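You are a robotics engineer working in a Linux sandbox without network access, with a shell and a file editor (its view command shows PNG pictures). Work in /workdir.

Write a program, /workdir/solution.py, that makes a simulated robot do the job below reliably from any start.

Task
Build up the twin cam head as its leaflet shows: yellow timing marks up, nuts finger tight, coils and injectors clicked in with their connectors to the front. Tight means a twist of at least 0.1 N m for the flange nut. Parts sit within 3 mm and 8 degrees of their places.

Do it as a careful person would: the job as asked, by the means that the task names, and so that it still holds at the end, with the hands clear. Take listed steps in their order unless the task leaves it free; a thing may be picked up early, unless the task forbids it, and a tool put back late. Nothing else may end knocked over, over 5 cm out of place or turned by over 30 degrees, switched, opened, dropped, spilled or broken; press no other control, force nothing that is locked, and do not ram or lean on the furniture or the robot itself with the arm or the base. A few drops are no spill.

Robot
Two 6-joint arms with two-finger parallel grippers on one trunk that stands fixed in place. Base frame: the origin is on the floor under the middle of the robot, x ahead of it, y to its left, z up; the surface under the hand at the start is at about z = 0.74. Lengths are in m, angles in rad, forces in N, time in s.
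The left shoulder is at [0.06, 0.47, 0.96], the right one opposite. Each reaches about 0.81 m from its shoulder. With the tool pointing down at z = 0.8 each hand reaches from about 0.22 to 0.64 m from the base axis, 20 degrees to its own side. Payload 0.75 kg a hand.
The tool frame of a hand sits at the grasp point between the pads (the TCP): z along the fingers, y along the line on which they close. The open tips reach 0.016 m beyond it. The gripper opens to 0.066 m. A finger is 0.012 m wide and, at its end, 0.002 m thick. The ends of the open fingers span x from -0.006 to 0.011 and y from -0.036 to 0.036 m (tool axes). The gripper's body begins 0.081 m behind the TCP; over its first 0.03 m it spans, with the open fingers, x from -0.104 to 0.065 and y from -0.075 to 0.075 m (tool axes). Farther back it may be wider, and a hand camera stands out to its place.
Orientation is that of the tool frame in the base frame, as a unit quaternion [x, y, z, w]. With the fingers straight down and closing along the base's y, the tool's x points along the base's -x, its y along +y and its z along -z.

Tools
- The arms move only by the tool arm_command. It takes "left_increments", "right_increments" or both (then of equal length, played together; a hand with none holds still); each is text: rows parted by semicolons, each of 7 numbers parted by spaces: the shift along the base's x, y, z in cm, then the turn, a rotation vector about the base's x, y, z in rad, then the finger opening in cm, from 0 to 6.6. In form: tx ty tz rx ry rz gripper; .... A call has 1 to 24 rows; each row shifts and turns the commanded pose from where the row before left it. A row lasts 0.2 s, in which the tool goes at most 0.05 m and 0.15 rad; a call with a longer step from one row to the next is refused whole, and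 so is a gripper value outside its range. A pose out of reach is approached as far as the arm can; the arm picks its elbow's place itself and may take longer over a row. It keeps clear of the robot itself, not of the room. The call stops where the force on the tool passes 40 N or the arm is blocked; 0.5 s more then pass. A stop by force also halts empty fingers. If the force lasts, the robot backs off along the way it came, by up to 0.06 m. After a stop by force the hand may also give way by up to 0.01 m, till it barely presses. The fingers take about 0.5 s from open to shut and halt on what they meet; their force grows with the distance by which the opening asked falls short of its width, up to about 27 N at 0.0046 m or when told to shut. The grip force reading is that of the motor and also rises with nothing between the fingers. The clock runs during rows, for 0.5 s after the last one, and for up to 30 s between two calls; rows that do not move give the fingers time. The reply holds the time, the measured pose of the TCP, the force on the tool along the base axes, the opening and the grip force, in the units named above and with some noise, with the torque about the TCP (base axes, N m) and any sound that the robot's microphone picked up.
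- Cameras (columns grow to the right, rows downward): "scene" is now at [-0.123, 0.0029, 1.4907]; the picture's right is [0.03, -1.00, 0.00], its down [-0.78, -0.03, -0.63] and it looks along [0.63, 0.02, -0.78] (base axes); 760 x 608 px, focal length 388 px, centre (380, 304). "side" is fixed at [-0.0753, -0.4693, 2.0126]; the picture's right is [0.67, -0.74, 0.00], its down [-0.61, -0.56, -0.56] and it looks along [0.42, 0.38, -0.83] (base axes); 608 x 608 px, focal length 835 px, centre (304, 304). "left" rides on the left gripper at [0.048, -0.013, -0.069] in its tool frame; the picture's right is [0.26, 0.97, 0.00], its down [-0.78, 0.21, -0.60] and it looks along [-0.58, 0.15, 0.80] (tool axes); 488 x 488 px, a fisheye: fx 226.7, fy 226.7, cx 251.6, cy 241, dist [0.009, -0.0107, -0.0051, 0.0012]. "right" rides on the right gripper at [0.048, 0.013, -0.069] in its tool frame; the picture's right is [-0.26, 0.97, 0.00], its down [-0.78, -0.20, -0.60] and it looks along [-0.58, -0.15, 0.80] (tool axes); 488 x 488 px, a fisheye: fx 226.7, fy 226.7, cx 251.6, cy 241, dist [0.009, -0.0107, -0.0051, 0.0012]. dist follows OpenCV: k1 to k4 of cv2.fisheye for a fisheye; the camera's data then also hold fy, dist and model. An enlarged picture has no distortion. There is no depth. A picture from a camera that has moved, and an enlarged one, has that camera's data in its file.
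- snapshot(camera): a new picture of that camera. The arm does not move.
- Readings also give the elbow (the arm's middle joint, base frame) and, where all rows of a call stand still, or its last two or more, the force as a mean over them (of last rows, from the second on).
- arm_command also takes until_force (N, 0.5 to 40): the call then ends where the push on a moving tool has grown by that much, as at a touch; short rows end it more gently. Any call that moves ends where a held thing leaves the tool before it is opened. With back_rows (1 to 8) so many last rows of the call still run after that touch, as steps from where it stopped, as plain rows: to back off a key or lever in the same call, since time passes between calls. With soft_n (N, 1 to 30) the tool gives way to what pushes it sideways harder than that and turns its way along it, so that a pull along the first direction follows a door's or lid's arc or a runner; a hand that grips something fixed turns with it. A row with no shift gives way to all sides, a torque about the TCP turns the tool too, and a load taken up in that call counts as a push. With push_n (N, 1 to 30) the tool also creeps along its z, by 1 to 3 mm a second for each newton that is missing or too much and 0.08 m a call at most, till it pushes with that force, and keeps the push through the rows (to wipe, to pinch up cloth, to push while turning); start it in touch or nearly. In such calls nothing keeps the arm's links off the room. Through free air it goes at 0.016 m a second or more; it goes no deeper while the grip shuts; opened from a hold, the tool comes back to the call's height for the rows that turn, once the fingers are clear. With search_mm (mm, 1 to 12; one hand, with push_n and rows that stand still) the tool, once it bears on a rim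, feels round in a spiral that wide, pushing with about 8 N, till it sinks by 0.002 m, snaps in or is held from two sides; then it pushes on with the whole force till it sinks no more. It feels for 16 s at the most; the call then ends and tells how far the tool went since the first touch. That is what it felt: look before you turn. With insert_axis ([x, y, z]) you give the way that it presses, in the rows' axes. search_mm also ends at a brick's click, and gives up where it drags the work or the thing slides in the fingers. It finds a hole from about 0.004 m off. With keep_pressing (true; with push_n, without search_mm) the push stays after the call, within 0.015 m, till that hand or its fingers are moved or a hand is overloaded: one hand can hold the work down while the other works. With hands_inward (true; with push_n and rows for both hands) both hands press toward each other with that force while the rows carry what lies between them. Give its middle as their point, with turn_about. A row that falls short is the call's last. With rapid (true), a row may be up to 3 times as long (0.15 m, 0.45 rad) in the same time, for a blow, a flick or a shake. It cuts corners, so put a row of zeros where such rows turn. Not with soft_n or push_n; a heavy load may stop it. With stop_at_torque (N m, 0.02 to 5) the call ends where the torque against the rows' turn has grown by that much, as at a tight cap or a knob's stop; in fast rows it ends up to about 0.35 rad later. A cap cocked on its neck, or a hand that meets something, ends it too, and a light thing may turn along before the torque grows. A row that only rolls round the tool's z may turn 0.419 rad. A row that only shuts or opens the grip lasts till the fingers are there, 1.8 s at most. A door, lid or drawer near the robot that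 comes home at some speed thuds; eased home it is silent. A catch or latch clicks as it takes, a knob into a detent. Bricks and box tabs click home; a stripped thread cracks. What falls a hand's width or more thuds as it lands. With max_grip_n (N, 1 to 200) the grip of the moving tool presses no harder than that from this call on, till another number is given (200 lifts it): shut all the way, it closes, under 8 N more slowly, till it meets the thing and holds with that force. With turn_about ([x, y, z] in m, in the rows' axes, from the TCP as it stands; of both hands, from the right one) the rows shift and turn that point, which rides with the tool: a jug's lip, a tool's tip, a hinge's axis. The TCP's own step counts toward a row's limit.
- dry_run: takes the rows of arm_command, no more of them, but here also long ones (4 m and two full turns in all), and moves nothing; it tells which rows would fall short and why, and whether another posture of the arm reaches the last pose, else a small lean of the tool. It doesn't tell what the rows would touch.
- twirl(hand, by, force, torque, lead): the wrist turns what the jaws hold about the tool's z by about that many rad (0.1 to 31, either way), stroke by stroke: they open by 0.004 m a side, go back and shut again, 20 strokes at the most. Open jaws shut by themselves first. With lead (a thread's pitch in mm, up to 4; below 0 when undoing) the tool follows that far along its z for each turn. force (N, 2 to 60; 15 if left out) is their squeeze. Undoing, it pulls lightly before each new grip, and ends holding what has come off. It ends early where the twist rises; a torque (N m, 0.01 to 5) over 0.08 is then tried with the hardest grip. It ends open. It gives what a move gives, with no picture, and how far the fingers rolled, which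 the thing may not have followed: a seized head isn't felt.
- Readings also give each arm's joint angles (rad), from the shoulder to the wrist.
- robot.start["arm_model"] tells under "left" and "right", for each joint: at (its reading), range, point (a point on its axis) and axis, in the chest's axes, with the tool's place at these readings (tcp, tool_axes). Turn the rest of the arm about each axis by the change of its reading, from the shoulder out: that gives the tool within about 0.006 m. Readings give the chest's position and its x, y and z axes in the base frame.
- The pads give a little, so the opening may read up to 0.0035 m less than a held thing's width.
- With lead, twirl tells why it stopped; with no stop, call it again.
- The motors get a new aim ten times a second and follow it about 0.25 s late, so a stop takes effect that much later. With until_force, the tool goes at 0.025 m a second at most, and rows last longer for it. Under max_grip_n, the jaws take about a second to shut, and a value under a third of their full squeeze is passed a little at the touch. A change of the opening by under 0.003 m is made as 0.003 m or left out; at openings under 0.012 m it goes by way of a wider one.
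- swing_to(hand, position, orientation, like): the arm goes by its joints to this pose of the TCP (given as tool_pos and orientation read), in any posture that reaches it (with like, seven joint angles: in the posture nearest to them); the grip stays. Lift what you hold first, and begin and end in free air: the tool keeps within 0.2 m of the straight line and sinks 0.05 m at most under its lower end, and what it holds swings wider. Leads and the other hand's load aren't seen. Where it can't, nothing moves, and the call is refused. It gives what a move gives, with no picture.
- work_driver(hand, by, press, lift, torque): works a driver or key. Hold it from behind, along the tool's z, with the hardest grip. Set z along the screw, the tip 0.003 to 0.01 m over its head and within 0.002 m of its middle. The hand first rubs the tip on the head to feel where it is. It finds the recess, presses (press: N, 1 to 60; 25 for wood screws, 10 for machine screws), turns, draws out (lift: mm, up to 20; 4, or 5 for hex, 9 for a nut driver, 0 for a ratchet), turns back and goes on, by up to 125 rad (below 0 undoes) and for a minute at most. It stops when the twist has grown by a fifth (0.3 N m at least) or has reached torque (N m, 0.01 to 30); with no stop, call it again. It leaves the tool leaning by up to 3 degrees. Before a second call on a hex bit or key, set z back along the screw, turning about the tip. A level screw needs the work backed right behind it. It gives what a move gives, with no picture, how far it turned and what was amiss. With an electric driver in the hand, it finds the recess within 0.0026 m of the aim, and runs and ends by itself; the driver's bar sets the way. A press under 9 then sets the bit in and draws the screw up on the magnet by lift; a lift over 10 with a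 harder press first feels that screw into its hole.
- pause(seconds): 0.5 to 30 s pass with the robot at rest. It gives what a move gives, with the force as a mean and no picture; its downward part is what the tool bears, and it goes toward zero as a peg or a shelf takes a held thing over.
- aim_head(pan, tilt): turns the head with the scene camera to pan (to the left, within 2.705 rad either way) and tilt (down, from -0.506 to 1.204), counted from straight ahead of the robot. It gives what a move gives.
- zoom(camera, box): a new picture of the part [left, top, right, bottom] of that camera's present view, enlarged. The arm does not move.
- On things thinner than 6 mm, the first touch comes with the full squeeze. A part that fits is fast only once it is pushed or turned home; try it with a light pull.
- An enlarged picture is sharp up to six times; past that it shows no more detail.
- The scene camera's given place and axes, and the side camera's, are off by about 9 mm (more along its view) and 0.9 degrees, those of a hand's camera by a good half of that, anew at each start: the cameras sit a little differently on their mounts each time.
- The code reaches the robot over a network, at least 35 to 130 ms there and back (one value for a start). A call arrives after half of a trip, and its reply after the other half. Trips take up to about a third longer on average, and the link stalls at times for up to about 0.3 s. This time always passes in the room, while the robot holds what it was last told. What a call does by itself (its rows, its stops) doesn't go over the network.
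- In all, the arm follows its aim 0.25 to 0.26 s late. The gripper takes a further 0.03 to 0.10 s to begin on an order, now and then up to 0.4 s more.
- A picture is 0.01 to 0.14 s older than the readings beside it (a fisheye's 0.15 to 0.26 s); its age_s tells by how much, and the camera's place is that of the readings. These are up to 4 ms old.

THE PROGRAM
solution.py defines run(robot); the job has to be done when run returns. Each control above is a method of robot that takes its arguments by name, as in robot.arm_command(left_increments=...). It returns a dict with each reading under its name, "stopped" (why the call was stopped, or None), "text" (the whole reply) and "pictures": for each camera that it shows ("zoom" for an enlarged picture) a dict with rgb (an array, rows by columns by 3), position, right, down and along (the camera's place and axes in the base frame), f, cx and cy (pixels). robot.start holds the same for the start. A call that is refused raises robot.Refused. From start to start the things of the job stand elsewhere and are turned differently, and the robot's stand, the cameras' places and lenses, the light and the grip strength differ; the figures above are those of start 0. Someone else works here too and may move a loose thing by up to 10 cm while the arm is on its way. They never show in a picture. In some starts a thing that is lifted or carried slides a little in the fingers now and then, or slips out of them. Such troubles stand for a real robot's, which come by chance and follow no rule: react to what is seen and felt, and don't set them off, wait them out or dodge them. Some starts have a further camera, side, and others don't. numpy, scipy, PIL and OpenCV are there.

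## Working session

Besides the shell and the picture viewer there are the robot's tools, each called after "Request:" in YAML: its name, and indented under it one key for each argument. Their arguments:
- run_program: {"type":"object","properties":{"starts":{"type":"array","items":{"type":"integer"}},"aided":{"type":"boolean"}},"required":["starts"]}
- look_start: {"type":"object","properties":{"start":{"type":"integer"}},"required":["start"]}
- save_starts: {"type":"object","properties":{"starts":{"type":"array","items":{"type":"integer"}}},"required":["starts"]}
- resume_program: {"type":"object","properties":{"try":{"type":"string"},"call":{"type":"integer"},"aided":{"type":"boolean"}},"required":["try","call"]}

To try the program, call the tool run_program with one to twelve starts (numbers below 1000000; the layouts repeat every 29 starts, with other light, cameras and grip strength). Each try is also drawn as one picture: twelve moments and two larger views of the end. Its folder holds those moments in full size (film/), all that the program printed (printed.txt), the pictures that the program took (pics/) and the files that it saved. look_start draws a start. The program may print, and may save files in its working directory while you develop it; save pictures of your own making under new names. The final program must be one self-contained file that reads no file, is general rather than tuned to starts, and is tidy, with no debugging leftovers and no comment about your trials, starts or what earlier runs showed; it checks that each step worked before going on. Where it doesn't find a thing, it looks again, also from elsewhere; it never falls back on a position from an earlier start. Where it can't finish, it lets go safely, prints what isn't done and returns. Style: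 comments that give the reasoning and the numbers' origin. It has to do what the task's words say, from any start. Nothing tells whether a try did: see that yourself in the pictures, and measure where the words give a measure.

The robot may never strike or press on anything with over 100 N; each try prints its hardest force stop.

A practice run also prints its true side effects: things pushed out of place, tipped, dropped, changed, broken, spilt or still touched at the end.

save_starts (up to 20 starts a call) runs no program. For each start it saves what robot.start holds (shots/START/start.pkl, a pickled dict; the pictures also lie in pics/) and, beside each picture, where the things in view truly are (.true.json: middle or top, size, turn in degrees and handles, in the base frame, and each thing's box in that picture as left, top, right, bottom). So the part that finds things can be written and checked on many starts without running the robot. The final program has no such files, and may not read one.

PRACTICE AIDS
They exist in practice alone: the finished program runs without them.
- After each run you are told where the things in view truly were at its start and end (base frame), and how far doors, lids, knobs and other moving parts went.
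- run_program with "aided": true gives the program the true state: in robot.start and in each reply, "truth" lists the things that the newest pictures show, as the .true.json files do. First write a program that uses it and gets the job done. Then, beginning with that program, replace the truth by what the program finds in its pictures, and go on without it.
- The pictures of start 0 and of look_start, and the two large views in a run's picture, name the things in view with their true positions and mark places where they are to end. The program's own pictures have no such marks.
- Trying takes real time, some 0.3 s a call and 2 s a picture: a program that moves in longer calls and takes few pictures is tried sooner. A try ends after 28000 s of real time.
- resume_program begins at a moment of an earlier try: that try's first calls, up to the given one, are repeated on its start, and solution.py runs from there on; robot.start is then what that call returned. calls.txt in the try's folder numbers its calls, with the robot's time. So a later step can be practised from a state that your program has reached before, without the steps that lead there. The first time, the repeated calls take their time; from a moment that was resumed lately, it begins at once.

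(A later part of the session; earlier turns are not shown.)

```bash
cd /workdir && cat src/e_arm.py src/f_look.py
```

```text
class Calibration:
    """Where the hand truly is at given joint readings.  Nearly all of the error lies in the six
    joints' zeros, the arm's foot and the gripper's seat; these are learnt from the hand's pictures.

    The hand's frame lies midway between the middles of the fingertips, with the tool's axes."""

    DOUBTS = np.r_[np.array([2, 1.5, 2, 4, 3, 3]) * DEG, 8, 8, 5, np.array([0.4, 0.4, 0.8]) * DEG,
                   5, 5, 5, np.full(3, 1.2 * DEG)]
    REST = as_covariance([0.4] * 3 + [0.2 * DEG] * 3)      # what these 18 numbers leave unexplained
    TIPS = shift(5.5, 0, 15.5)

    def __init__(self, kinematics):
        self.kinematics = kinematics
        self.errors, self.covariance = np.zeros(18), np.diag(self.DOUBTS ** 2)
        self.sightings = []

    def parts(self):
        middle = pose((550, 0, 850))        # turning the foot about the work keeps its errors apart
        return middle @ from_six(self.errors[6:12]) @ inv(middle), self.TIPS @ from_six(self.errors[12:])

    def predict(self, q):
        """The hand's pose, and how it changes (in its own axes) with each of the errors."""
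        foot, seat = self.parts()
        tool, points, axes = self.kinematics.chain(q + self.errors[:6])
        T = foot @ tool @ seat
        points = apply(foot, np.vstack([points, [(550, 0, 850)] * 3]))
        axes = np.vstack([axes @ foot[:3, :3].T, np.eye(3)])
        R = T[:3, :3]
        turns = np.hstack([np.cross(axes, T[:3, 3] - points) @ R, axes @ R])
        return T, np.vstack([turns[:6], np.hstack([R, np.zeros((3, 3))]), turns[6:], np.eye(6)]).T

    def joints_for(self, hand, near):
        foot, seat = self.parts()
        q = self.kinematics.inverse(inv(foot) @ hand @ inv(seat), near + self.errors[:6])
        return None if q is None else q - self.errors[:6]

    def doubt(self, q):
        slopes = self.predict(q)[1]
        return slopes @ self.covariance @ slopes.T + self.REST

    def learn(self, q, hand, covariance):
        self.sightings = self.sightings[-59:] + [(q, hand, np.linalg.inv(covariance + self.REST))]
        for k in range(4 if len(self.sightings) < 8 else 1):
            normal, pull = np.diag(self.DOUBTS ** -2.0), -self.errors / self.DOUBTS ** 2
            for q, hand, weight in self.sightings:
                T, slopes = self.predict(q)
                miss = to_six(inv(T) @ hand)
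                if k or len(self.sightings) >= 8:       # a picture that was misread loses its say
                    weight = weight / (1 + miss @ weight @ miss / 20)
                normal += slopes.T @ weight @ slopes
                pull += slopes.T @ weight @ miss
            self.covariance = np.linalg.inv(normal)
            self.errors = self.errors + self.covariance @ pull


class Trouble(Exception):
    """A step did not work out."""


class Drive:
    """The command of an arm's joints, and where it leaves them.

    Each joint is a spring with dry friction: it rests until its command has crossed a band whose
    middle is offset by the arm's weight.  The numbers come from a few hundred small test moves."""

    STIFFNESS = np.array([43, 265, 227, 37, 37, 10.4]) * 1000.0     # N mm per rad
    # The sag per mm of lever of the elbow, the wrist and the tool; the friction grows with it.
    SAG = np.array([[0, 13.7, 0, 0, 0, 0], [0, 24, 24.7, 0, 0, 0], [0, 12.3, 12.7, 0, 17, 0]]) * 1e-6
    BAND, GROWTH = np.array([4.6, 1.4, 4.7, 1.7, 1.4, 5]) / 1000, np.array([0, 0.565, 0.33, 0, 0.4, 0])
    # Every shift lands a little off.  So does every turn, and that error stays till the next turn.
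    SHIFT_SCATTER, TURN_SCATTER = 0.35, 0.003

    def __init__(self, kinematics, q):
        self.kinematics, self.load = kinematics, 0.0
        self.stray, self.scale = np.zeros(3), np.ones(6)
        self.covariance = np.diag(np.r_[np.zeros(9), 0.2, 0.05, 0.1, 0.2, 0.2, 0.1] ** 2)      # command, stray, scale
        self.lose(q)

    def slack(self, q):
        """The middle and the half width of each joint's band."""
        T, points, axes = self.kinematics.chain(q)
        levers = [np.sum(axes * np.cross(p - points, -Z), 1) for p in (points[2], points[4], T[:3, 3])]
        sag = -np.sum(self.SAG * levers, 0) - self.load * levers[2] / self.STIFFNESS
        return sag, (self.BAND + self.GROWTH * np.abs(sag)) * self.scale

    def strain(self, q):
        """The torque of the arm's weight and its load on the shoulder, in N m."""
        return -self.slack(q)[0][1] * self.STIFFNESS[1] / 1000

    def to_joints(self, q):
        return np.linalg.inv(self.kinematics.jacobian(q)[1])

    def lead(self, q):
        """How far each joint's command lies from the middle of its band."""
        return self.command + self.to_joints(q)[:, 3:] @ self.stray - q - self.slack(q)[0]

    def forget(self, part, covariance):
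        self.covariance[part], self.covariance[:, part] = 0, 0
        self.covariance[part, part] = covariance

    def lose(self, q):
        """The robot has changed the command by itself."""
        sag, band = self.slack(q)
        self.command = q + sag
        self.forget(slice(6), np.diag((2 * band + 0.005) ** 2))

    def carry(self, load, q):
        before = self.slack(q)[0]
        self.load = load
        self.covariance[:6, :6] += np.diag((0.3 * (self.slack(q)[0] - before)) ** 2)

    def sent(self, command, turned):
        self.covariance[:6, :6] += np.diag(0.0002 ** 2 + (0.003 * (command - self.command)) ** 2)
        self.command = command
        if turned:
            self.stray = np.zeros(3)
            self.forget(slice(6, 9), np.eye(3) * self.TURN_SCATTER ** 2)

    def learn(self, q, ways):
        """In free air every joint rests within its band, and one that has just crept along a known
        way (1 or -1) rests at its edge."""
        band, to_joints, lead = self.slack(q)[1], self.to_joints(q), self.lead(q)
        ways = np.where((ways == 0) & (np.abs(lead) > band), np.sign(lead), ways)
        used = np.flatnonzero(ways)
        slopes = np.c_[np.eye(6), to_joints[:, 3:], -np.diag(ways * band / self.scale)][used]
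        noise = self.SHIFT_SCATTER ** 2 * to_joints[used, :3] @ to_joints[used, :3].T + 0.001 ** 2 * np.eye(len(used))
        gain = self.covariance @ slopes.T @ np.linalg.inv(slopes @ self.covariance @ slopes.T + noise)
        change = gain @ (ways * band - lead)[used]
        self.covariance -= gain @ slopes @ self.covariance
        self.command, self.stray = self.command + change[:6], self.stray + change[6:9]
        self.scale = np.clip(self.scale + change[9:], 0.6, 1.5)


class Arm:
    """One arm with its gripper and camera."""

    def __init__(self, robot, side):
        self.robot, self.side, start = robot, side, robot.start
        chest = pose(np.array(start["chest position"]) * 1000, squared(np.array(start["chest axes"]).T))
        self.kinematics = Kinematics(start["arm_model"][side], chest)
        self.calibration = Calibration(self.kinematics)
        self.hand = Body("hand", np.eye(4))
        self.fingers = [Body("finger", np.eye(4), finger_shape(s), self.hand) for s in (-1, 1)]
        self.rest, self.rest_at = np.zeros(6), np.zeros(3)
        self.read(start)
        self.drive = Drive(self.kinematics, self.q)
        seen = start["pictures"][side]
        self.camera = Body("camera", inv(self.hand.T) @ camera_pose(seen), parent=self.hand)
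        self.opening = self.width
        self.held = None
        self.random = np.random.default_rng(0)

    # -- where it is

    def read(self, reply):
        side = self.side
        self.reply = reply
        self.width = reply[side + "_gripper_width"] * 1000
        self.force = np.array(reply[side + "_force"], float)
        for s, finger in zip((-1, 1), self.fingers):
            finger.T = shift(0, s * self.width / 2, 0)
        # The joint readings come in steps of 0.1 degree; the tool's position is ten times finer.
        q = np.array(reply[side + "_joint angles"])[JOINTS]
        tool = pose(np.array(reply[side + "_tool_pos"]) * 1000, Rotation.from_quat(reply[side + "_orientation"]).as_matrix())
        T, J = self.kinematics.jacobian(q)
        weighted = J.T * np.repeat([(0.0006 / 0.08) ** 2, 1], 3)
        self.q = q + np.linalg.solve(weighted @ J + np.eye(6), weighted @ difference(tool, T))
        T = self.calibration.predict(self.q)[0]
        self.hand.T = T @ from_six(self.rest_near(T))

    def rest_near(self, T):
        """What the last picture showed beyond the calibration holds only near where it was taken."""
        return self.rest * np.exp(-(np.linalg.norm(T[:3, 3] - self.rest_at) / 120) ** 2)

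    def seen(self, covariance):
        """A picture has just put the hand where it truly is."""
        if covariance is not None:
            self.calibration.learn(self.q, self.hand.T.copy(), covariance)
        self.rest = to_six(inv(self.calibration.predict(self.q)[0]) @ self.hand.T)
        self.rest_at = self.hand.T[:3, 3].copy()

    def joints_for(self, hand, near=None):
        return self.calibration.joints_for(hand @ inv(from_six(self.rest_near(hand))), self.q if near is None else near)

    # -- moving

    def play(self, steps, command, hold=2, opening=None, **options):
        """Send these steps of the commanded pose, which end at that command of the joints.  Given
        an opening, the fingers go there first."""
        rows = [np.r_[s[:3] / 10, s[3:]] for s in steps] + [np.zeros(6)] * hold
        if opening is not None:
            self.opening, rows = opening, [np.zeros(6)] + rows
        for first in range(0, len(rows), 24):
            text = ";".join(" ".join(f"{v:.5f}" for v in (*row, self.opening / 10)) for row in rows[first:first + 24])
            self.read(self.robot.arm_command(**{self.side + "_increments": text}, **options))
            if self.reply["stopped"]:
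                self.drive.lose(self.q)
                return False
        self.drive.sent(command, np.abs(rows)[:, 3:].sum() > 0.01)
        return True

    def steps_through(self, commands):
        poses = [self.kinematics.forward(c) for c in commands]
        steps = []
        for before, after in zip(poses, poses[1:]):
            step = difference(after, before)
            n = int(max(np.linalg.norm(step[:3]) / 49, np.linalg.norm(step[3:]) / 0.148)) + 1
            steps += [step / n] * n
        return steps

    def spared(self, poses):
        """Under a camshaft the shoulder stalls when it has to rise against more than 10.4 N m.  Beyond
        9.8 N m it is kept from rising, and the elbow and wrist do the lifting by rolling the shaft."""
        def rolled(angle):
            return T @ self.held.T @ turn(angle * Y) @ inv(self.held.T)

        def shoulder(angle):
            found = self.joints_for(rolled(angle), q)
            return np.inf if found is None else found[1]

        q, roll, result = self.q, 0.0, []
        for k, T in enumerate(poses + poses[-1:] * 30):
            spare = 9.8 - self.drive.strain(q)
            if k >= len(poses) and (roll == 0 or spare < 0):
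                break
            highest = q[1] - (0.008 + 0.016 * spare) * (spare > 0)
            low, roll = max(0.0, roll - 0.06), roll + 0.3
            if shoulder(low) >= highest:
                roll = low
            while roll - low > 1e-5:
                middle = (low + roll) / 2
                low, roll = (low, middle) if shoulder(middle) >= highest else (middle, roll)
            result.append(rolled(roll))
            q = self.joints_for(result[-1], q)
            if q is None:
                break
        return result

    def follow(self, poses, free=True, push=np.zeros(6), **options):
        """Take the hand through these poses, one a row, with a steady push (N and N mm) if asked.
        Each joint's slack is taken up as it sets off or turns back."""
        drive, path = self.drive, [self.q]
        commands, lead = [drive.command], drive.lead(self.q)
        for T in self.spared(poses) if drive.load > 3 else poses:
            q = self.joints_for(T, path[-1])
            if q is None or np.abs(q - path[-1]).max() > 0.9:
                raise Trouble(f"the {self.side} arm does not reach {T[:3, 3].round()}")
            sag, band = drive.slack(q)
            lead = np.clip(np.clip(lead, -band, band) + band * (q - path[-1]) / 0.001, -band, band)
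            commands.append(q + sag + lead + self.kinematics.jacobian(q)[1].T @ push / drive.STIFFNESS)
            path.append(q)
        done = self.play(self.steps_through(commands), commands[-1], **options)
        if free and not done:
            raise Trouble(f"the {self.side} arm was stopped on its way")
        if free:                # a fast joint overshoots its edge
            gentle = np.abs(np.diff(path, axis=0)).max() < 0.03
            drive.learn(self.q, np.sign(lead) * (gentle & (np.sign(lead) * (self.q - path[0]) > 0.003) & (np.abs(lead) >= band)))
        return done

    def go(self, *goals, pace=30.0, **options):
        """Straight from goal to goal at so many mm a row, easing in and out.  Under a load a jerk
        shows as a force, and the stop that follows would let the arm sag, so it goes slower then."""
        poses, before, pace = [], self.hand.T, min(pace, 13 if self.drive.load else pace)
        for goal in goals:
            way = difference(goal, before)
            rows = max(np.linalg.norm(way[:3]) / pace, np.linalg.norm(way[3:]) / min(0.11, pace / 150))
            n = int(np.ceil(rows + 1.5)) if rows > 0.3 else 1
            pacing = np.minimum(np.minimum(np.arange(n, 0, -1) / 3, np.arange(1, n + 1) / 2), 1)
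            poses += [moved(before, way * s) for s in np.cumsum(pacing) / pacing.sum()]
            before = goal
        return self.follow(poses, **options)

    def orbit(self, start, point, angle, drop=0.0, **options):
        """Swing the hand from that pose round the vertical through a point."""
        n = int(abs(angle) / 0.125) + 2
        pacing = np.minimum(np.minimum(np.arange(n, 0, -1), np.arange(1, n + 1)) / 2, 1)
        return self.follow([shift(z=-drop * s) @ about(point, angle * s) @ start for s in np.cumsum(pacing) / pacing.sum()], **options)

    def slide(self, points, by, upright=0.5, pace=6.0, free=True, **options):
        """Shift these points of the hand by rows that don't turn, as they land the most precisely.
        Each row is the one of many that is expected to miss least, given the scatter and the slack;
        a miss in height counts `upright` times as much as one across."""
        drive, points = self.drive, np.reshape(points, (-1, 3))
        by = np.broadcast_to(by, points.shape)
        n = max(1, int(np.ceil(np.linalg.norm(by.mean(0)) / pace)))
        q, before, command, lead, steps = self.q, self.q, drive.command, drive.lead(self.q), []
        start = apply(self.calibration.predict(q)[0], points)
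        band, to_joints = drive.slack(q)[1], drive.to_joints(q)
        draws = self.random.normal(size=(24, 18))
        errors = draws[:, :15] @ np.linalg.cholesky(drive.covariance + 1e-12 * np.eye(15)).T
        scatter = errors[:, :6] + np.c_[drive.SHIFT_SCATTER * draws[:, 15:], errors[:, 6:9]] @ to_joints.T
        scatter = np.vstack([scatter, -scatter])[:, None]
        weights = np.tile((1, 1, upright), len(points)) / np.sqrt(len(points))
        for k in range(1, n + 1):
            T, slopes = self.calibration.predict(q)
            wanted = start + by * k / n - apply(T, points)
            effect = np.vstack([T[:3, :3] @ (slopes[:3, :6] + np.cross(slopes[3:, :6].T, p).T) for p in points])
            to_joints, step = drive.to_joints(command)[:, :3], wanted.mean(0)
            for spread in (8, 3, 1.2, 0.5):
                tries = np.vstack([step, step + self.random.normal(0, spread, (200, 3))])
                total = lead + scatter + tries @ to_joints.T
                misses = ((total - np.clip(total, -band, band)) @ effect.T - wanted.ravel()) * weights
                step = tries[np.argmin(np.sum(misses ** 2, 2).mean(0) + 0.001 * np.sum((tries - wanted.mean(0)) ** 2, 1))]
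            total = lead + to_joints @ step
            lead = np.clip(total, -band, band)
            q = q + total - lead
            command = self.kinematics.inverse(shift(*step) @ self.kinematics.forward(command), command)
            if command is None:
                raise Trouble(f"the {self.side} arm is at the end of its reach")
            steps.append(np.r_[step, 0, 0, 0])
        done = self.play(steps, command, **options)
        note(slide=(by.mean(0), (apply(self.calibration.predict(q)[0], points) - start).mean(0), (apply(self.calibration.predict(self.q)[0], points) - start).mean(0), free))
        if done and free:
            drive.learn(self.q, np.sign(self.q - before) * (np.abs(self.q - before) > 0.002))
        return done

    def sink(self, points, goals, within, above=0.0, back=Z, tries=10):
        """Bring these points of the hand down to a little above their goals and that near across.
        The way is corrected while going down, since joints that keep their way are the most exact."""
        for _ in range(tries):
            misses = np.reshape(goals - apply(self.hand.T, points), (-1, 3))
            across = misses - np.outer(misses @ back, back)
            height, off = -np.max(misses @ back) - above, np.linalg.norm(across.mean(0))
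            if off < within and -1.0 < height < 1.3:
                return True
            rise = -max(height * 0.6, min(height, 2.5)) if height > 0.5 else 0.5 - height + 2.5 * (off > within)
            self.slide(points, across + rise * back)
        return False

    def press(self, point, down, round=0.0, laps=1, **options):
        """Push down at a point of the hand with so many N, and sideways in a circle with so many.
        A plain shift would skid outwards, as the wrist gives way more than the shoulder."""
        drive, (T, J) = self.drive, self.kinematics.jacobian(self.q)
        (sag, band), lever = drive.slack(self.q), apply(self.hand.T, point) - self.hand.T[:3, 3] + T[:3, :3] @ Calibration.TIPS[:3, 3]
        angles = np.arange(8 * laps + 1) * np.pi / 4 if round else []
        commands = [drive.command]
        for force in [(0, 0, -down / 2), *[(round * np.cos(a), round * np.sin(a), -down) for a in angles], (0, 0, -down)]:
            spring = J.T @ np.r_[force, np.cross(lever, force)] / drive.STIFFNESS
            commands.append(self.q + sag + spring + np.clip(5 * spring, -band, band))
        return self.play(self.steps_through(commands), commands[-1], **options)

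    def bear(self, load):
        """Stand still with the joints' springs carrying so many N at the fingers, and no more."""
        self.drive.carry(load, self.q)
        commands = [self.drive.command, self.q + self.drive.slack(self.q)[0]]
        return self.play(self.steps_through(commands), commands[-1])

    def grip(self, opening, **options):
        return self.play([], self.drive.command, opening=opening, **options)

    # -- looking

    def snapshot(self):
        return View(self.robot.snapshot(camera=self.side)["pictures"][self.side], self.camera)

    def zoom(self, view, middle, span):
        return zoom(self.robot, self.side, view, middle, span)


def camera_pose(picture):
    axes = np.array([picture["right"], picture["down"], picture["along"]]).T
    return pose(np.array(picture["position"]) * 1000, squared(axes))


def zoom(robot, name, view, middle, span):
    """An enlarged picture, so many pixels of the view wide, round that pixel."""
    half = np.array([1, view.size[1] / view.size[0]]) * span / 2
    middle = np.clip(middle, half, view.size - half)
    box = [float(v) for v in np.r_[middle - half, middle + half]]
    return View(robot.zoom(camera=name, box=box)["pictures"]["zoom"], view.camera)


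def find_camera_mount(arm):
    """Find the hand's camera from how it sees its own fingers at three openings."""
    shots = []
    for opening in (66, 40, 20):
        arm.grip(opening)
        picture = arm.robot.zoom(camera=arm.side, box=[130, 130, 370, 370])["pictures"]["zoom"]
        shots.append((View(picture, arm.camera), [Body("finger", f.T, f.shape, arm.hand) for f in arm.fingers]))
    # The given place of the camera lies some 5 mm too near the fingertips, and up to 10 mm off that.
    steps = [shift(*s) for s in itertools.product(np.arange(-12, 12.1, 1.5), np.arange(-12, 12.1, 1.5), range(-8, 19, 2))]
    motions = arm.hand.T @ np.array(steps) @ inv(arm.hand.T)
    best = steps[np.argmax(sum(sweep(view, fingers, motions, 4) for view, fingers in shots))]
    arm.camera.T = inv(best) @ arm.camera.T
    fit = Fit(dict(shots), None, {arm.camera: [3, 3, 3] + [0.5 * DEG] * 3}, doubts=(10, 8, 6, 4, 3, 2, 1.5, 1, 1))
    return fit


def sight(arm, marks, view):
    """Find the hand from its camera's view of things whose places are known."""
    believed, doubt = arm.hand.T, arm.calibration.doubt(arm.q)
    obstacles = arm.fingers + [arm.held] * bool(arm.held)
    if Fit([view], marks, {}, obstacles, (1,)).votes()[1] < 60:     # too little of them is in view
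        return None
    spread = np.sqrt(np.trace(doubt[:3, :3]))
    for widen in (1, 2, 4):
        arm.hand.T = believed
        if spread * widen > 1.8:
            cast_about(view, marks, arm.hand, doubt * widen ** 2, obstacles, tries=3000 + widen)
        fit = Fit([view], marks, {arm.hand: doubt * (3 * widen) ** 2}, obstacles, (5, 4, 3, 2, 1.5, 1, 1), {arm.hand: believed})
        if fit.quality() > 0.55:
            return fit
    arm.hand.T = believed
    return None
```

```bash
cd /workdir && cat src/g_plan.py src/h_cell.py
```

```text
# ---------------------------------------------------------------- room for the hand

BENCH = 740.0


def box_points(xs, ys, zs, step=15):
    lines = [np.linspace(a, b, int(abs(b - a) / step) + 2) for a, b in (xs, ys, zs)]
    points = np.array(list(itertools.product(*lines)))
    return points[np.any((points == points.min(0)) | (points == points.max(0)), 1)]


def hand_points(arm, opening):
    """Points on the hand's skin: the fingers, their rail, the fisheye and the bracket opposite."""
    points = []
    for side, back in itertools.product((-1, 1), (0, 4, 8, 13, 19, 26, 34, 43, 52, 65, 80)):
        front, rear = 5.2 + 0.193 * back, -5.2 - 0.339 * back
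        for x, y in itertools.product(np.linspace(front, rear, 4), (0.094 * back, 0.8 + 0.488 * back)):
            points.append((x, side * (opening / 2 + y), -back))
    lens = arm.camera.T[1, 3]
    return np.vstack([points, box_points((-45, 22), (-75, 75), (-130, -96)), box_points((-110, -45), (-30, 30), (-150, -96)),
                      box_points((30, 54), (lens - 14, lens + 14), (-96, -78)), box_points((22, 60), (lens - 20, lens + 20), (-125, -96))])


def skin(body):
    """Points on a body's edges and round faces, in its parent's frame."""
    rows = body.shape.rows
    round_rows = rows[rows[:, 7] > 0]
    rings = [polygon(r[:3], r[7], 6, r[3:6]) for r in round_rows]
    return apply(body.T, np.vstack([rows[rows[:, 7] == 0, :3], *rings]))


def clearance(points, bodies, most=30.0):
    """The least distance from these points to the bench and to the bodies."""
    least = min(most, points[:, 2].min() - BENCH)
    for body in bodies:
        local = apply(inv(body.world), points)
        low, high = local.min(0), local.max(0)
        for normals, offsets, middle, radius in body.shape.solids:
            if np.linalg.norm(middle - np.clip(middle, low, high)) < radius + least:
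                least = min(least, (local @ normals.T - offsets).max(1).min())
    return least


def posture(arm, hand):
    """The joints for this pose of the hand, with the elbow up and the wrist bent down."""
    away = hand[:3, 3] - arm.kinematics.shoulder
    waist = np.arctan2(away[1], away[0]) * arm.kinematics.axes[0][2]
    roll = wrap(np.arctan2(away[1], away[0]) - np.arctan2(-hand[0, 1], hand[1, 1])) * arm.kinematics.axes[0][2]
    return arm.joints_for(hand, np.array([waist, 0.4, 1.4, 0, 0.9, roll]))


def ease(arm, hand):
    """How comfortably the arm reaches a pose: 1 well, 0 barely, less not at all.  A stretched elbow
    and a straight wrist both blow up the scatter of the commands."""
    q = posture(arm, hand)
    if q is None:
        return -1.0
    return min((q[2] - 0.35) / 0.45, (q[4] - 0.15) / 0.35, (2.3 - abs(q[3])) / 0.5, (2.85 - abs(q[5])) / 0.4,
               (arm.kinematics.high[1] - 0.05 - q[1]) / 0.1, 1.0)


def within_reach(arm, hand):
    """This pose, tipped about the fingertips as little as makes it easy to reach."""
    away = hand[:3, 3] - arm.kinematics.shoulder
    axis = unit(np.cross(away, Z))
    poses = [moved(hand, np.r_[0, 0, 0, axis * angle * DEG]) for angle in (0, 3, -3, 6, -6, 10, -10, 15, -15, 21, -21, 28, -28)]
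    return next((T for T in poses if ease(arm, T) > 0.2), hand)


def travel(arm, goal, obstacles, **options):
    """Up, across and down to the goal, no higher than clears the obstacles."""
    points = hand_points(arm, max(arm.width, arm.opening))
    if arm.held:
        points = np.vstack([points, skin(arm.held)])
    obstacles = [b for b in obstacles if b is not arm.held]
    start = arm.hand.T
    for height in np.arange(min(start[2, 3], goal[2, 3]), 1100, 15):
        a, b = (within_reach(arm, shift(z=height - T[2, 3]) @ T) if T[2, 3] < height else T for T in (start, goal))
        way = difference(b, a)
        n = int(np.linalg.norm(way[:3]) / 15 + np.linalg.norm(way[3:]) / 0.1) + 2
        if all(clearance(apply(moved(a, way * s), points), obstacles) > 12 for s in np.linspace(0, 1, n)):
            break
    stops = [T for T in (a, b) if T is not start and T is not goal]
    return arm.go(*stops, goal, **options)


# ---------------------------------------------------------------- handling

class Part(Body):
    """A loose thing.  `turns` are the turns about its z that leave it looking the same."""

    def __init__(self, name, T, shape, turns=(0,), weight=0.0):
        super().__init__(name, T, shape)
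        self.weight = weight
        self.turns = [turn(Z * angle) for angle in turns]
        points = shape.rows[:, :3]
        self.middle = (points.min(0) + points.max(0)) / 2
        self.reach = np.linalg.norm(points - self.middle, axis=1).max()


def hold(point, tilt, azimuth=0.0):
    """The hand's pose with the lowest spot of its pads at that point."""
    return pose(point, aim(azimuth, tilt)) @ shift(x=-4 * np.clip(tilt / (25 * DEG), -1, 1))


def backed(hand, by):
    """The hand drawn back from a grasp: upwards as far as the fingers' faces let it."""
    return shift(*by * unit(Z - hand[2, 1] * hand[:3, 1])) @ hand


class Cell:
    """The two arms and all that is known to stand on the bench."""

    def __init__(self, robot):
        self.robot = robot
        self.left, self.right = Arm(robot, "left"), Arm(robot, "right")
        self.things = []        # everything that a hand must keep clear of
        self.marks = []         # those of them whose places are sure enough to steer by

    def others(self, *parts):
        return [b for b in self.things if b not in parts and b.parent is None]

    # -- choosing poses

    def merit(self, arm, hand, opening, obstacles, rise=30):
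        """1 for a pose that is easy to reach and has 4 mm of room, less for a worse one."""
        away = hand[:3, 3] - arm.kinematics.shoulder
        askew = abs(wrap(np.arctan2(away[1], away[0]) - np.arctan2(-hand[0, 1], hand[1, 1])))
        if askew > 140 * DEG:
            return -9.0
        least = min(ease(arm, hand), ease(arm, shift(z=rise) @ hand))
        if least > 0:
            room = clearance(apply(hand, hand_points(arm, opening)), obstacles, 4) / 4
            least = least * room if room > 0 else room
        return least - 0.1 * askew

    def best_turn(self, arm, part, T, grasp, opening, **options):
        """The best of the ways to have the part at T in this grasp, and its merit."""
        near = [b for b in self.others(part) if np.linalg.norm(b.T[:3, 3] - T[:3, 3]) < 330]
        merits = [self.merit(arm, T @ S @ grasp, opening, near + [Body("", T @ S, part.shape)], **options) for S in part.turns]
        return T @ part.turns[np.argmax(merits)], max(merits)

    def best_grasp(self, arm, part, places, grasps, opening):
        """The grasp that serves best at all these places of the part; earlier ones are preferred."""
        best, choice = -np.inf, None
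        for k, grasp in enumerate(grasps):
            worst = np.inf
            for T in places:
                if worst > best:
                    worst = min(worst, self.best_turn(arm, part, T, grasp, opening)[1] - 0.15 * k / len(grasps))
            if worst > best:
                best, choice = worst, grasp
        log(' grasp', part.name, arm.side, 'merit %.2f' % best, 'tool', choice[:3, 2], choice[:3, 3])
        return choice, best

    # -- looking

    def look(self, arm, part, doubts, span=None):
        """Find the hand and the part anew in the hand's pictures.  Returns how well the part shows."""
        marks = [b for b in self.marks if b is not part]
        wide = arm.snapshot()
        sighted = sight(arm, marks, wide)
        middle = apply(part.world, part.middle)
        if span is None:
            span = 2 * wide.f * (part.reach + 22) / np.linalg.norm(middle - arm.camera.world[:3, 3])
        views = [wide] + ([arm.zoom(wide, wide.project(middle), span)] if span < 300 else [])
        obstacles, believed = arm.fingers + self.others(), part.T
        cast_about(views[-1], [part], part, doubts, obstacles, blurs=(6, 4, 2), tries=1200)
        fit = Fit(views, marks * bool(sighted) + [part], {arm.hand: arm.calibration.doubt(arm.q) * 4, part: doubts},
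                  obstacles, (4, 3, 2, 1.5, 1, 1), {part: believed})
        show(fit, part.name)
        quality = fit.quality([part])
        log('  look', part.name, 'marks', sighted and round(fit.quality(marks), 2), 'part %.2f' % quality, six(to_six(inv(believed) @ part.T)))
        arm.seen(fit.covariance[arm.hand] if sighted else None)
        return quality

    # -- picking and placing

    def pick(self, arm, part, grasp, opening, width, doubts):
        """Take the part in this grasp; `width` is what the fingers must then span."""
        part.T = self.best_turn(arm, part, part.T, grasp, opening)[0]
        arm.opening = opening
        travel(arm, backed(part.T @ grasp, 28), self.others())
        if self.look(arm, part, doubts) < 0.45:
            raise Trouble(f"the {part.name} is not where it was")
        goal = part.T @ grasp
        arm.go(backed(goal, 14), pace=8)
        arm.sink(np.zeros(3), goal[:3, 3], 1.3, back=unit(backed(goal, 1)[:3, 3] - goal[:3, 3]), tries=7)
        log('  at', six(difference(arm.hand.T, goal)))
        arm.grip(0)
        log('  grip', arm.width, six(difference(arm.hand.T, goal)))
        if not width - 3.5 < arm.width < width + 1.5:
            arm.grip(opening)
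            raise Trouble(f"the fingers missed the {part.name}")
        part.attach(arm.hand)
        part.T[1, 3] -= apply(part.T, grasp[:3, 3])[1]      # the fingers centre what they hold
        arm.held = part
        if part.weight:
            arm.bear(part.weight)
        arm.go(shift(z=25) @ arm.hand.T, pace=8, free=False)
        log('  lifted', six(difference(arm.hand.T, goal)), arm.force, arm.reply['stopped'])

    def release(self, arm, opening):
        part, arm.held = arm.held, None
        if part.weight:
            arm.bear(0)
        part.attach(None)
        arm.grip(opening)
        arm.go(within_reach(arm, backed(arm.hand.T, 28)), pace=10)

    def set_down(self, arm, T, opening):
        """Lower the held part to that pose on the bench, till it bears."""
        part = arm.held
        travel(arm, shift(z=12) @ T @ inv(part.T), self.others())
        for _ in range(8):
            before = part.world[2, 3]
            height = before - T[2, 3]
            arm.slide(part.T[:3, 3], (0, 0, -max(3, height - 3)), upright=1, free=height > 8)
            log('   lower', part.world[:3, 3] - T[:3, 3], arm.force[2])
            if height < 5 and before - part.world[2, 3] < 0.8:
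                break
        self.release(arm, opening)
        part.T = pose((*part.T[:2, 3], T[2, 3]), T[:3, :3])

    def enter(self, arm, points, rims, depth, within=0.7):
        """Lower these points of the held part through these rims, that deep.  A part that stops
        short is lifted out again: pushing on would only skid it or wedge it."""
        part = arm.held
        local = apply(part.T, points)
        arm.sink(local, rims, within, above=1.8)
        misses = np.reshape(rims - apply(arm.hand.T, local), (-1, 3))
        log('   poised', -misses.ravel())
        stuck = 0
        for _ in range(8):
            before = misses[:, 2].mean()
            if before > depth - 1:
                return True
            if stuck > 2 or (stuck and before < 0.5):
                break
            if stuck:       # caught in the mouth, on an edge
                arm.press(local.reshape(-1, 3).mean(0), 2 + stuck, 1.5 * stuck)
            else:
                misses[:, :2] *= 0.6
                misses[:, 2] = -min(max(4, 3.5 - before), depth + 1 - before)
                arm.slide(local, misses, free=False)
            misses = np.reshape(rims - apply(arm.hand.T, local), (-1, 3))
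            log('   press' if stuck else '   down', -misses.ravel(), arm.force[2])
            stuck = stuck + 1 if misses[:, 2].mean() < before + 0.7 else 0
        return False

    def put_in(self, arm, seat, points, rise, depth, doubts):
        """Bring the held part over its seat, where it meets the rims that much higher, and enter them."""
        part = arm.held
        travel(arm, shift(z=rise + 14) @ seat @ inv(part.T), self.others())
        for _ in range(4):
            self.look(arm, part, doubts)
            for height in (10, 8, 6):       # the shifts that follow leave the turn as it is
                arm.go(shift(z=rise + height) @ seat @ inv(part.T), pace=8)
                log('  go miss', six(difference(part.world, shift(z=rise + height) @ seat)))
                if np.linalg.norm(difference(part.world, seat)[3:]) < 0.6 * DEG:
                    break
            done = self.enter(arm, points, apply(shift(z=rise) @ seat, points), depth)
            log('  ENTER', done, six(difference(part.world, seat)))
            if done:
                return
            arm.go(shift(z=rise + 14) @ seat @ inv(part.T), pace=8)
        raise Trouble(f"the {part.name} does not go in")

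    def lay_in(self, arm, seat):
        """Lay the held camshaft into its saddles.  Its flat tail meets its slot 14.5 mm above them, with
        2 mm of play, and the thrust collars have as much between the bearing walls."""
        part, ends = arm.held, np.array([(0, -115, 0), (0, 95, 0)])

        def lower(height, **options):
            arm.go(shift(z=height) @ seat @ inv(part.T), pace=4, **options)
            log('   lower', height, six(difference(part.world, seat)), arm.force, 'load %.1f strain %.1f' % (arm.drive.load, arm.drive.strain(arm.q)))
            return apply(part.world, ends) - apply(seat, ends)

        travel(arm, shift(z=42) @ seat @ inv(part.T), self.others())
        for _ in range(3):
            self.look(arm, part, [1, 1, 1, .04, .04, .02])
            lower(32)
            for height in (25, 22, 19, 20, 19):
                if np.abs(lower(height)[:, :2]).max() < 1.2 and height < 25:
                    break
            if lower(8, free=False)[:, 2].max() < 12.5 and lower(-1, free=False)[:, 2].max() < 4:
                return
            lower(30, free=False)
        raise Trouble(f"the {part.name} does not go in")
```

```bash
cd /workdir && cat exp/common.py exp/patch.py logwrap.py dev.py; ls exp
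```

```text
def known_world():
    W=dict(head=Body('head',shift(595,125,740),head_shape()),tray=Body('tray',shift(553,403,740),tray_shape()),stand=Body('stand',shift(657,403,740),stand_shape()),cradle=Body('cradle',shift(651,-185,740),cradle_shape()))
    t=tappet_shape(); c=camshaft_shape()
    for i,(x,y) in enumerate((x,y) for x in (525,581) for y in (325,377,429,481)): W['t%d'%i]=Body('tappet',shift(x,y,742.8),t)
    for i,x in enumerate((619,683)): W['c%d'%i]=Body('cam',shift(x,-185,773.4),c)
    for i,y in enumerate((485,439)): W['i%d'%i]=Body('inj',shift(657,y,806.4),injector_shape())
    for i,y in enumerate((385,325)): W['k%d'%i]=Body('coil',shift(657,y,849.2),coil_shape())
    return W
def draw(view,fit,scale=1.5):
    im=cv2.resize(view.rgb,None,fx=scale,fy=scale,interpolation=cv2.INTER_CUBIC)
    for e in fit.edges:
        if e.view is not view: continue
        for p,a,o,s in zip(e.pixels,e.along,e.offset,e.strength):
            c=(0,255,0) if abs(o)<1 and s>0.15 else (255,0,255)
            p1=((p+0.5-a*1.2)*scale-0.5)*16; p2=((p+0.5+a*1.2)*scale-0.5)*16
            cv2.line(im,tuple(np.round(p1).astype(int)),tuple(np.round(p2).astype(int)),c,1,cv2.LINE_AA,4)
    return im
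NSHOW=[0]
def show(fit,tag):
    vs=list(dict.fromkeys(e.view for e in fit.edges)); NSHOW[0]+=1
    if vs: cv2.imwrite('v%03d_%s.png'%(NSHOW[0],tag),np.hstack([draw(v,fit,732/v.rgb.shape[0])[:730] for v in vs])[...,::-1])
def six(d): return np.r_[d[:3],d[3:]/DEG].round(2)
def known_cell(robot):
    c=Cell(robot); W=known_world(); c.W=W
    for k,b in list(W.items()):
        if b.name in('tappet',): W[k]=Part('tappet',b.T,b.shape,np.arange(24)*15*DEG)
        elif b.name in('cam','inj','coil'): W[k]=Part(b.name,b.T,b.shape)
    c.things=list(W.values()); c.marks=list(W.values()); c.head=W['head']
    L,R=c.left,c.right
    R.go(pose((300,-400,930),aim(15*DEG))); L.go(pose((330,300,930),aim(-30*DEG)))
    for a in (L,R): find_camera_mount(a)
    for a,ps in ((L,(((450,330,930),-20,15),((530,220,930),-30,35),((600,150,930),-45,45))),(R,(((420,-250,930),20,20),((520,-100,930),45,35),((540,-250,900),15,25)))):
        a.opening=36
        for p,az,tilt in ps:
            a.go(pose(p,aim(az*DEG,tilt*DEG))); b=a.hand.T; f=sight(a,c.marks,a.snapshot())
            log('sight',f and round(f.quality(),2),six(difference(a.hand.T,b)))
            if f: a.seen(f.covariance[a.hand])
    R.go(pose((300,-400,930),aim(15*DEG)))
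    return c
def truth_of(arm,name,near):
    tr=[t for t in arm.robot.snapshot(camera=arm.side).get('truth',[]) if name in t['name']]
    if not tr: return None
    t=min(tr,key=lambda t:np.linalg.norm(np.array(t['centre'])*1000-near)); return np.array(t['centre'])*1000-near,t['tilt'],t['yaw']
def shaft_grasps(tilts,leans):
    out=[]
    for a in tilts:
        for b in leans:
            d=unit(np.array([np.tan(a*DEG),np.tan(b*DEG),-1])); y=unit(np.cross(d,Y))*(1 if b>=0 else -1)*(-1)
            y=unit(np.cross(d,Y)); x=np.cross(y,d)
            if x[1]*(1 if leans[-1]>0 else -1)>0: x,y=-x,-y
            out.append(pose((0,2,0),np.c_[x,y,d])@shift(z=7))
    return out
def film(c,tag,at,span=170):
    if not hasattr(c,'sv'):
        p=c.robot.snapshot(camera='scene')['pictures']['scene']; c.sv=View(p,Body('scene',camera_pose(p)))
    v=zoom(c.robot,'scene',c.sv,c.sv.project(np.array(at,float)),span); NSHOW[0]+=1; cv2.imwrite('v%03d_%s.png'%(NSHOW[0],tag),v.rgb[...,::-1])
def patch(c):
    for a in (c.left,c.right):
        a.drive.covariance=a.drive.covariance[:15,:15].copy()
    for b in c.things:
        if isinstance(b,Part): b.weight=6.0 if b.name=='cam' else 0
def park(c,a): travel(a,pose((300,400 if a is c.left else -400,930),aim((-15 if a is c.left else 15)*DEG)),c.others())
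def add_loose(c):
    W=c.W; b=bridge_shape(); n=nut_shape()
    for i,(x,y,yaw) in enumerate(((556,-137,91),(431,-155,55))): W['b%d'%i]=Part('bridge',pose((x,y,740),rot(yaw*DEG*Z)),b,(0,np.pi),1.0); c.things.append(W['b%d'%i])
    for i,(x,y,yaw) in enumerate(((370,-285,-67),(543,-244,-82),(541,-296,-99),(621,-342,-93))): W['n%d'%i]=Part('nut',pose((x,y,740),rot(yaw*DEG*Z)),n,np.arange(6)*60*DEG); c.things.append(W['n%d'%i])
def relocate(c,part):
    tr=[t for t in c.robot.snapshot(camera='scene').get('truth',[]) if part.name in t['name'] and t['centre'][2]<0.77]
    t=min(tr,key=lambda t:np.linalg.norm(np.array(t['centre'])*1000-part.T[:3,3]))
    part.T=pose((t['centre'][0]*1000,t['centre'][1]*1000,740),rot((t['yaw']+90)*DEG*Z)); log(' relocated',six(to_six(part.T)))
def nut_truth(c,arm,at):
    tr=[t for t in c.robot.snapshot(camera=arm.side).get('truth',[]) if 'flange nut' in t['name']]
    if not tr: return None
    t=min(tr,key=lambda t:np.linalg.norm(np.array(t['centre'])*1000-at)); return np.array(t['centre'])*1000-at,t['tilt'],t['yaw']
def stage_nut(c,s,stage):
    R=c.right
    for k in range(2):
        relocate(c,s)
        g,m=c.best_grasp(R,s,[s.T,stage],[hold((0,0,3.5),t*DEG) for t in (0,10,20,30)],26)
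        try: c.pick(R,s,g,26,12.4,[2,2,.3,.003,.003,.3]); break
        except Trouble as e: log(e); park(c,R)
    c.look(R,s,[1,.5,1,.02,.04,.03])
    c.set_down(R,c.best_turn(R,s,stage,g,26)[0],26)
    park(c,R)
def sounds(r):
    t=r['text']; return [l for l in t.split('\n') if 'sound' in l or 'click' in l or 'heard' in l]
def dump(name,v,T): pickle.dump((v.rgb,v.f,v.centre,inv(T)@v.camera.world),open(name+'.pkl','wb'))


# ---- development only
import pickle, time, traceback
np.set_printoptions(precision=2, suppress=True, linewidth=200)
LOG=[]
class Logged:
    def __init__(s,robot): s._r=robot; s.start=robot.start; s.Refused=robot.Refused; s.n=0; s.add('start',{},robot.start)
    def add(s,name,kw,r):
        d={k:v for k,v in r.items() if k not in('pictures',)}; d['call']=name; d['kw']=kw; d['n']=s.n
        d['pictures']={k:{a:b for a,b in p.items() if a!='rgb'} for k,p in r.get('pictures',{}).items()}
        LOG.append(d)
    def __getattr__(s,name):
        f=getattr(s._r,name)
        def call(**kw):
            r=f(**kw); s.n+=1; s.add(name,kw,r); return r
        return call
def log(*a):
    with open('log.txt','a') as f: print(*a,file=f)
def note(**kw): LOG[-1].setdefault('notes',{}).update(kw)
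def run(robot):
    try: experiment(Logged(robot))
    except Exception: print(traceback.format_exc())
    finally: pickle.dump(LOG,open('log.pkl','wb'))
class _P(pickle.Pickler):
    def persistent_id(s,o):
        if isinstance(o,Logged): return 'robot'
        if isinstance(o,type) and globals().get(o.__name__) is o and o.__module__==__name__: return 'class '+o.__name__
    def reducer_override(s,o):
        if type(o).__module__==__name__ and not isinstance(o,(type,Logged)) and hasattr(o,'__dict__') and not callable(o): return (object.__new__,(type(o),),o.__dict__)
        return NotImplemented
def checkpoint(cell,name):
    with open('ck_%s.pkl'%name,'wb') as f: _P(f).dump((cell,cell.robot.n))
    log('== checkpoint',name,'call',cell.robot.n)
    print('== checkpoint',name,'call',cell.robot.n,'t',max(a.reply['t'] for a in (cell.left,cell.right)))
def restore(robot,path):
    class U(pickle.Unpickler):
        def persistent_load(s,p): return robot if p=='robot' else globals()[p[6:]]
    cell,robot.n=U(open(path,'rb')).load(); return cell
import glob, json, pickle, os, sys
import numpy as np
from PIL import Image
np.set_printoptions(precision=2, suppress=True, linewidth=220)
for _f in sorted(glob.glob('/workdir/src/[a-y]_*.py')):
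    exec(compile(open(_f).read(), _f, 'exec'))
def loadpic(path):
    d=json.load(open(path.replace('.png','.json'))); d['rgb']=np.array(Image.open(path).convert('RGB')); return d
def picpose(p):
    M=np.array([p['right'],p['down'],p['along']],float).T
    u,_,vt=np.linalg.svd(M); return pose(np.array(p['position'])*1000,u@vt)
def draw(view,bodies,obstacles=(),scale=2,crop=None,fit=None):
    im=cv2.resize(view.rgb,None,fx=scale,fy=scale,interpolation=cv2.INTER_CUBIC)
    es=[e for e in fit.edges if e.view is view] if fit else [Edges(view,b,list(bodies)+list(obstacles)) for b in bodies]
    for e in es:
        if not len(e.rows): continue
        e.match(1.0)
        for p,a,o,s in zip(e.pixels,e.along,e.offset,e.strength):
            c=(0,255,0) if abs(o)<1 and s>0.15 else (255,0,255)
            p1=((p+0.5-a*1.2)*scale-0.5)*16; p2=((p+0.5+a*1.2)*scale-0.5)*16
            cv2.line(im,tuple(np.round(p1).astype(int)),tuple(np.round(p2).astype(int)),c,1,cv2.LINE_AA,4)
    if crop is not None: im=im[int(crop[1]*scale):int(crop[3]*scale),int(crop[0]*scale):int(crop[2]*scale)]
    return im
def rectify(view,T,us,vs,res=0.25,grid=10):
    """plane = T's xy; picture right = +x, up = +y"""
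    U,V=np.meshgrid(np.arange(us[0],us[1],res),np.arange(vs[1],vs[0],-res))
    P=apply(T,np.stack([U,V,0*U],-1)); px=view.project(P).astype(np.float32)
    im=cv2.remap(view.rgb,px,None,cv2.INTER_CUBIC)
    ov=im.copy()
    for u in np.arange(np.ceil(us[0]/grid)*grid,us[1],grid):
        x=int(round((u-us[0])/res)); cv2.line(ov,(x,0),(x,im.shape[0]),(0,255,255),1)
    for v in np.arange(np.ceil(vs[0]/grid)*grid,vs[1],grid):
        y=int(round((vs[1]-v)/res)); cv2.line(ov,(0,y),(im.shape[1],y),(0,255,255),1)
    im=cv2.addWeighted(im,0.7,ov,0.3,0)
    for u in np.arange(np.ceil(us[0]/grid)*grid,us[1],grid): cv2.putText(im,'%g'%u,(int((u-us[0])/res)+1,10),0,0.35,(255,255,0),1)
    for v in np.arange(np.ceil(vs[0]/grid)*grid,vs[1],grid): cv2.putText(im,'%g'%v,(1,int((vs[1]-v)/res)-1),0,0.35,(255,255,0),1)
    return im
def save(ims,out='/workdir/tmp/a.png',cols=2,size=None):
    from montage import montage
    montage(list(ims),out,cols,size)
def tri(obs):
    rs=[(v.camera.world[:3,3],v.rays(np.array(p,float))) for v,p in obs]
    A=sum(np.eye(3)-np.outer(d,d) for p,d in rs); b=sum((np.eye(3)-np.outer(d,d))@p for p,d in rs)
    x=np.linalg.solve(A,b); return x,max(np.linalg.norm(np.cross(x-p,d)) for p,d in rs)
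common.py
e1.py
e10.py
e11.py
e12.py
e13.py
e14.py
e15.py
e16.py
e17.py
e18.py
e19.py
e2.py
e20.py
e3.py
e4.py
e5.py
e6.py
e7.py
e8.py
e9.py
patch.py
```

```bash
cd /workdir && for e in 8 9 11 15; do echo "#### e$e"; cat exp/e$e.py; done
```

```text
#### e8
def experiment(robot):
    c=known_cell(robot); W=c.W; L=c.left; head=c.head
    checkpoint(c,'cal')
    order=['t4','t5','t6','t7','t0','t1','t2','t3']
    for (bx,by),name in zip(BORES,order):
        t=W[name]; seat=head.T@shift(bx,by,71); c.marks.remove(t)
        grasp=c.best_grasp(L,t,seat@shift(z=3),[hold((0,0,14),tilt) for tilt in np.arange(10,46,5)*DEG],34)
        log(name,'tilt %.0f'%(180-lean_of(grasp)/DEG))
        c.pick(L,t,grasp,38,27.9,[1.5,1.5,.3,.005,.005,.001])
        seat=c.best_turn(L,t,seat@shift(z=3),inv(t.T),34)[0]@shift(z=-3)
        travel(L,shift(z=27)@seat@inv(t.T),c.others()); log('  travel miss',six(difference(t.world,shift(z=27)@seat)))
        for k in range(4):
            c.look(L,t,[1,1,1,.04,.04,.001])
            L.go(shift(z=21)@seat@inv(t.T),pace=8); log('  go miss',six(difference(t.world,shift(z=21)@seat)))
            n=robot.n; ok=c.enter(L,np.zeros(3),apply(seat,13*Z),9); log('  ENTER',ok,robot.n-n,six(difference(t.world,seat)))
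            if ok: break
            L.go(shift(z=27)@seat@inv(t.T),pace=8)
        c.release(L,35); L.go(shift(z=25)@L.hand.T,pace=10); t.T=seat.copy()
        c.look(L,t,[.3,.3,4,.01,.01,.001]); log('  in',t.T[:3,3]-seat[:3,3]); c.marks.append(t)
    L.go(shift(z=60,x=-40)@L.hand.T)
    checkpoint(c,'tappets')
#### e9
def experiment(robot):
    c=restore(robot,'/workdir/runs/015_start1/ck_tappets.pkl'); patch(c); W=c.W; L,R=c.left,c.right; head=c.head
    park=lambda a:travel(a,pose((300,400 if a is L else -400,930),aim((-15 if a is L else 15)*DEG)),c.others())
    park(L)
    for name,x in (('c0',-45),('c1',45)):
        s=W[name]; c.marks.remove(s); seat=head.T@shift(x,0,SADDLE); stage=pose((325,0,740+20.3),rot(4*DEG*X))
        g,m=c.best_grasp(R,s,[s.T,stage],shaft_grasps((46,41,36),(0,5,10)),33)
        gl,m=c.best_grasp(L,s,[seat,stage],shaft_grasps((40,36,32,28),(0,-5,-10)),33)
        c.pick(R,s,g,34,21,[1,2,1,.01,.03,.01]); T0=s.world
        R.go(pose((480,T0[1,3],T0[2,3]+4),np.eye(3))@inv(s.T),pace=10); log('  hauled',six(to_six(s.world)),R.force,R.drive.load,R.drive.strain(R.q))
        c.look(R,s,[1,1,1,.04,.04,.02])
        c.set_down(R,stage,34); film(c,'staged',stage[:3,3],300)
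        c.look(R,s,[3,3,1,.01,.15,.03]); log(' lies',six(difference(s.T,stage)),truth_of(R,'camshaft',stage[:3,3]))
        park(R)
        checkpoint(c,'staged'+name)
        c.pick(L,s,gl,34,21,[3,3,1,.01,.1,.03])
        c.lay_in(L,seat)
        c.release(L,33); s.T=seat.copy(); c.look(L,s,[1,1,2,.01,.05,.01]); log(' in',six(difference(s.T,seat)),truth_of(L,'camshaft',seat[:3,3])); c.marks.append(s); s.T=seat.copy()
        park(L)
    checkpoint(c,'shafts')
#### e11
def experiment(robot):
    c=restore(robot,'/workdir/runs/027_start1/ck_stagedb1.pkl'); W=c.W; L,R=c.left,c.right; head=c.head
    for name,y in (('b1',-95),('b0',95)):
        s=W[name]; seat=head.T@shift(0,y,SADDLE); stage=pose((335,10,740),rot(-30*DEG*Z))
        gl,m=c.best_grasp(L,s,[seat,stage],[hold((x,0,8),t*DEG) for x in (0,-10,-20) for t in (10,16,22,28,34,40,46)],28)
        if name=='b0':
            for k in range(2):
                relocate(c,s)
                g,m=c.best_grasp(R,s,[s.T,stage],[hold((0,0,6),t*DEG) for t in (0,10,20,30)],32)
                try: c.pick(R,s,g,34,18,[3,3,.5,.003,.003,.04]); break
                except Trouble as e: log(e); park(c,R)
            c.look(R,s,[1,1,1,.02,.04,.02])
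            c.set_down(R,c.best_turn(R,s,stage,g,32)[0],34)
            park(c,R)
        c.pick(L,s,gl,34,18,[3,3,.5,.003,.003,.04])
        seat=c.best_turn(L,s,seat,gl,28)[0]
        c.put_in(L,seat,np.array([(-70,0,0),(70,0,0)]),27.5,26.5,[1,.5,1,.02,.04,.015])
        c.release(L,28); s.T=seat.copy(); c.look(L,s,[1,1,2,.01,.02,.01]); log(' in',six(difference(s.T,seat)),truth_of(L,'bridge',seat[:3,3])); c.marks.append(s); s.T=seat.copy()
        park(c,L)
    checkpoint(c,'bridges')
    for k in range(4): relocate(c,W['n%d'%k])
    p=robot.snapshot(camera='scene')['pictures']['scene']
#### e15
def nut_grasp(tilt): return hold((2*tilt/(56*DEG),0,4.5),tilt)
def experiment(robot):
    c=restore(robot,'/workdir/runs/033_start1/ck_on.pkl'); W=c.W; L,R=c.left,c.right; head=c.head
    s=W['n0']; seat=head.T@shift(70,-95,128); ax=seat[:3,3].copy(); mid=L.kinematics.bearing(ax)
    sweep_=45*DEG; gl=nut_grasp(55*DEG)
    L.held=None; s.attach(None); s.T=pose(ax+7.5*Z,rot(yaw_of(s.T)*Z))
    def measure():
        c.look(L,s,[.3,.3,1,.003,.003,.2]); s.T=pose((*ax[:2],s.T[2,3]),rot(yaw_of(s.T)*Z))
        log('   nut z %.2f yaw %.1f'%(s.T[2,3]-ax[2],yaw_of(s.T)/DEG),nut_truth(c,L,ax),'t',L.reply['t'])
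    bias=np.zeros(3)
    for k in range(16):
        H=L.hand.T.copy(); a=wrap(mid-sweep_/2-azimuth_of(H))
        ok=L.orbit(H,ax,a,drop=-a/(2*np.pi)*1.25,free=False,opening=0,push=np.array([0,0,-1.,0,0,0]))
        s.T=shift(z=a/(2*np.pi)*1.25)@about(ax,a)@s.T
        log(k,'turn w %.1f'%L.width,'end',six(difference(L.hand.T,about(ax,a)@H)),L.force,L.reply['stopped'],'q',L.q,'t',L.reply['t'])
        goal=pose(s.T[:3,3],rot((mid+sweep_/2)*Z))@gl
        L.orbit(shift(*bias)@about(ax,-sweep_)@goal,ax,sweep_,opening=28)
        m=difference(L.hand.T,goal); bias-=0.5*m[:3]
        n=robot.n
        for j in range(3):
            if np.linalg.norm((goal-L.hand.T)[:3,3])<1.8: break
            L.slide(np.zeros(3),(goal-L.hand.T)[:3,3],upright=1)
        log('   back',six(m),'slides',robot.n-n,six(difference(L.hand.T,goal))[:3],'q',L.q,'t',L.reply['t'])
        if k<4 or k%4==3: measure()
    checkpoint(c,'turned')
```

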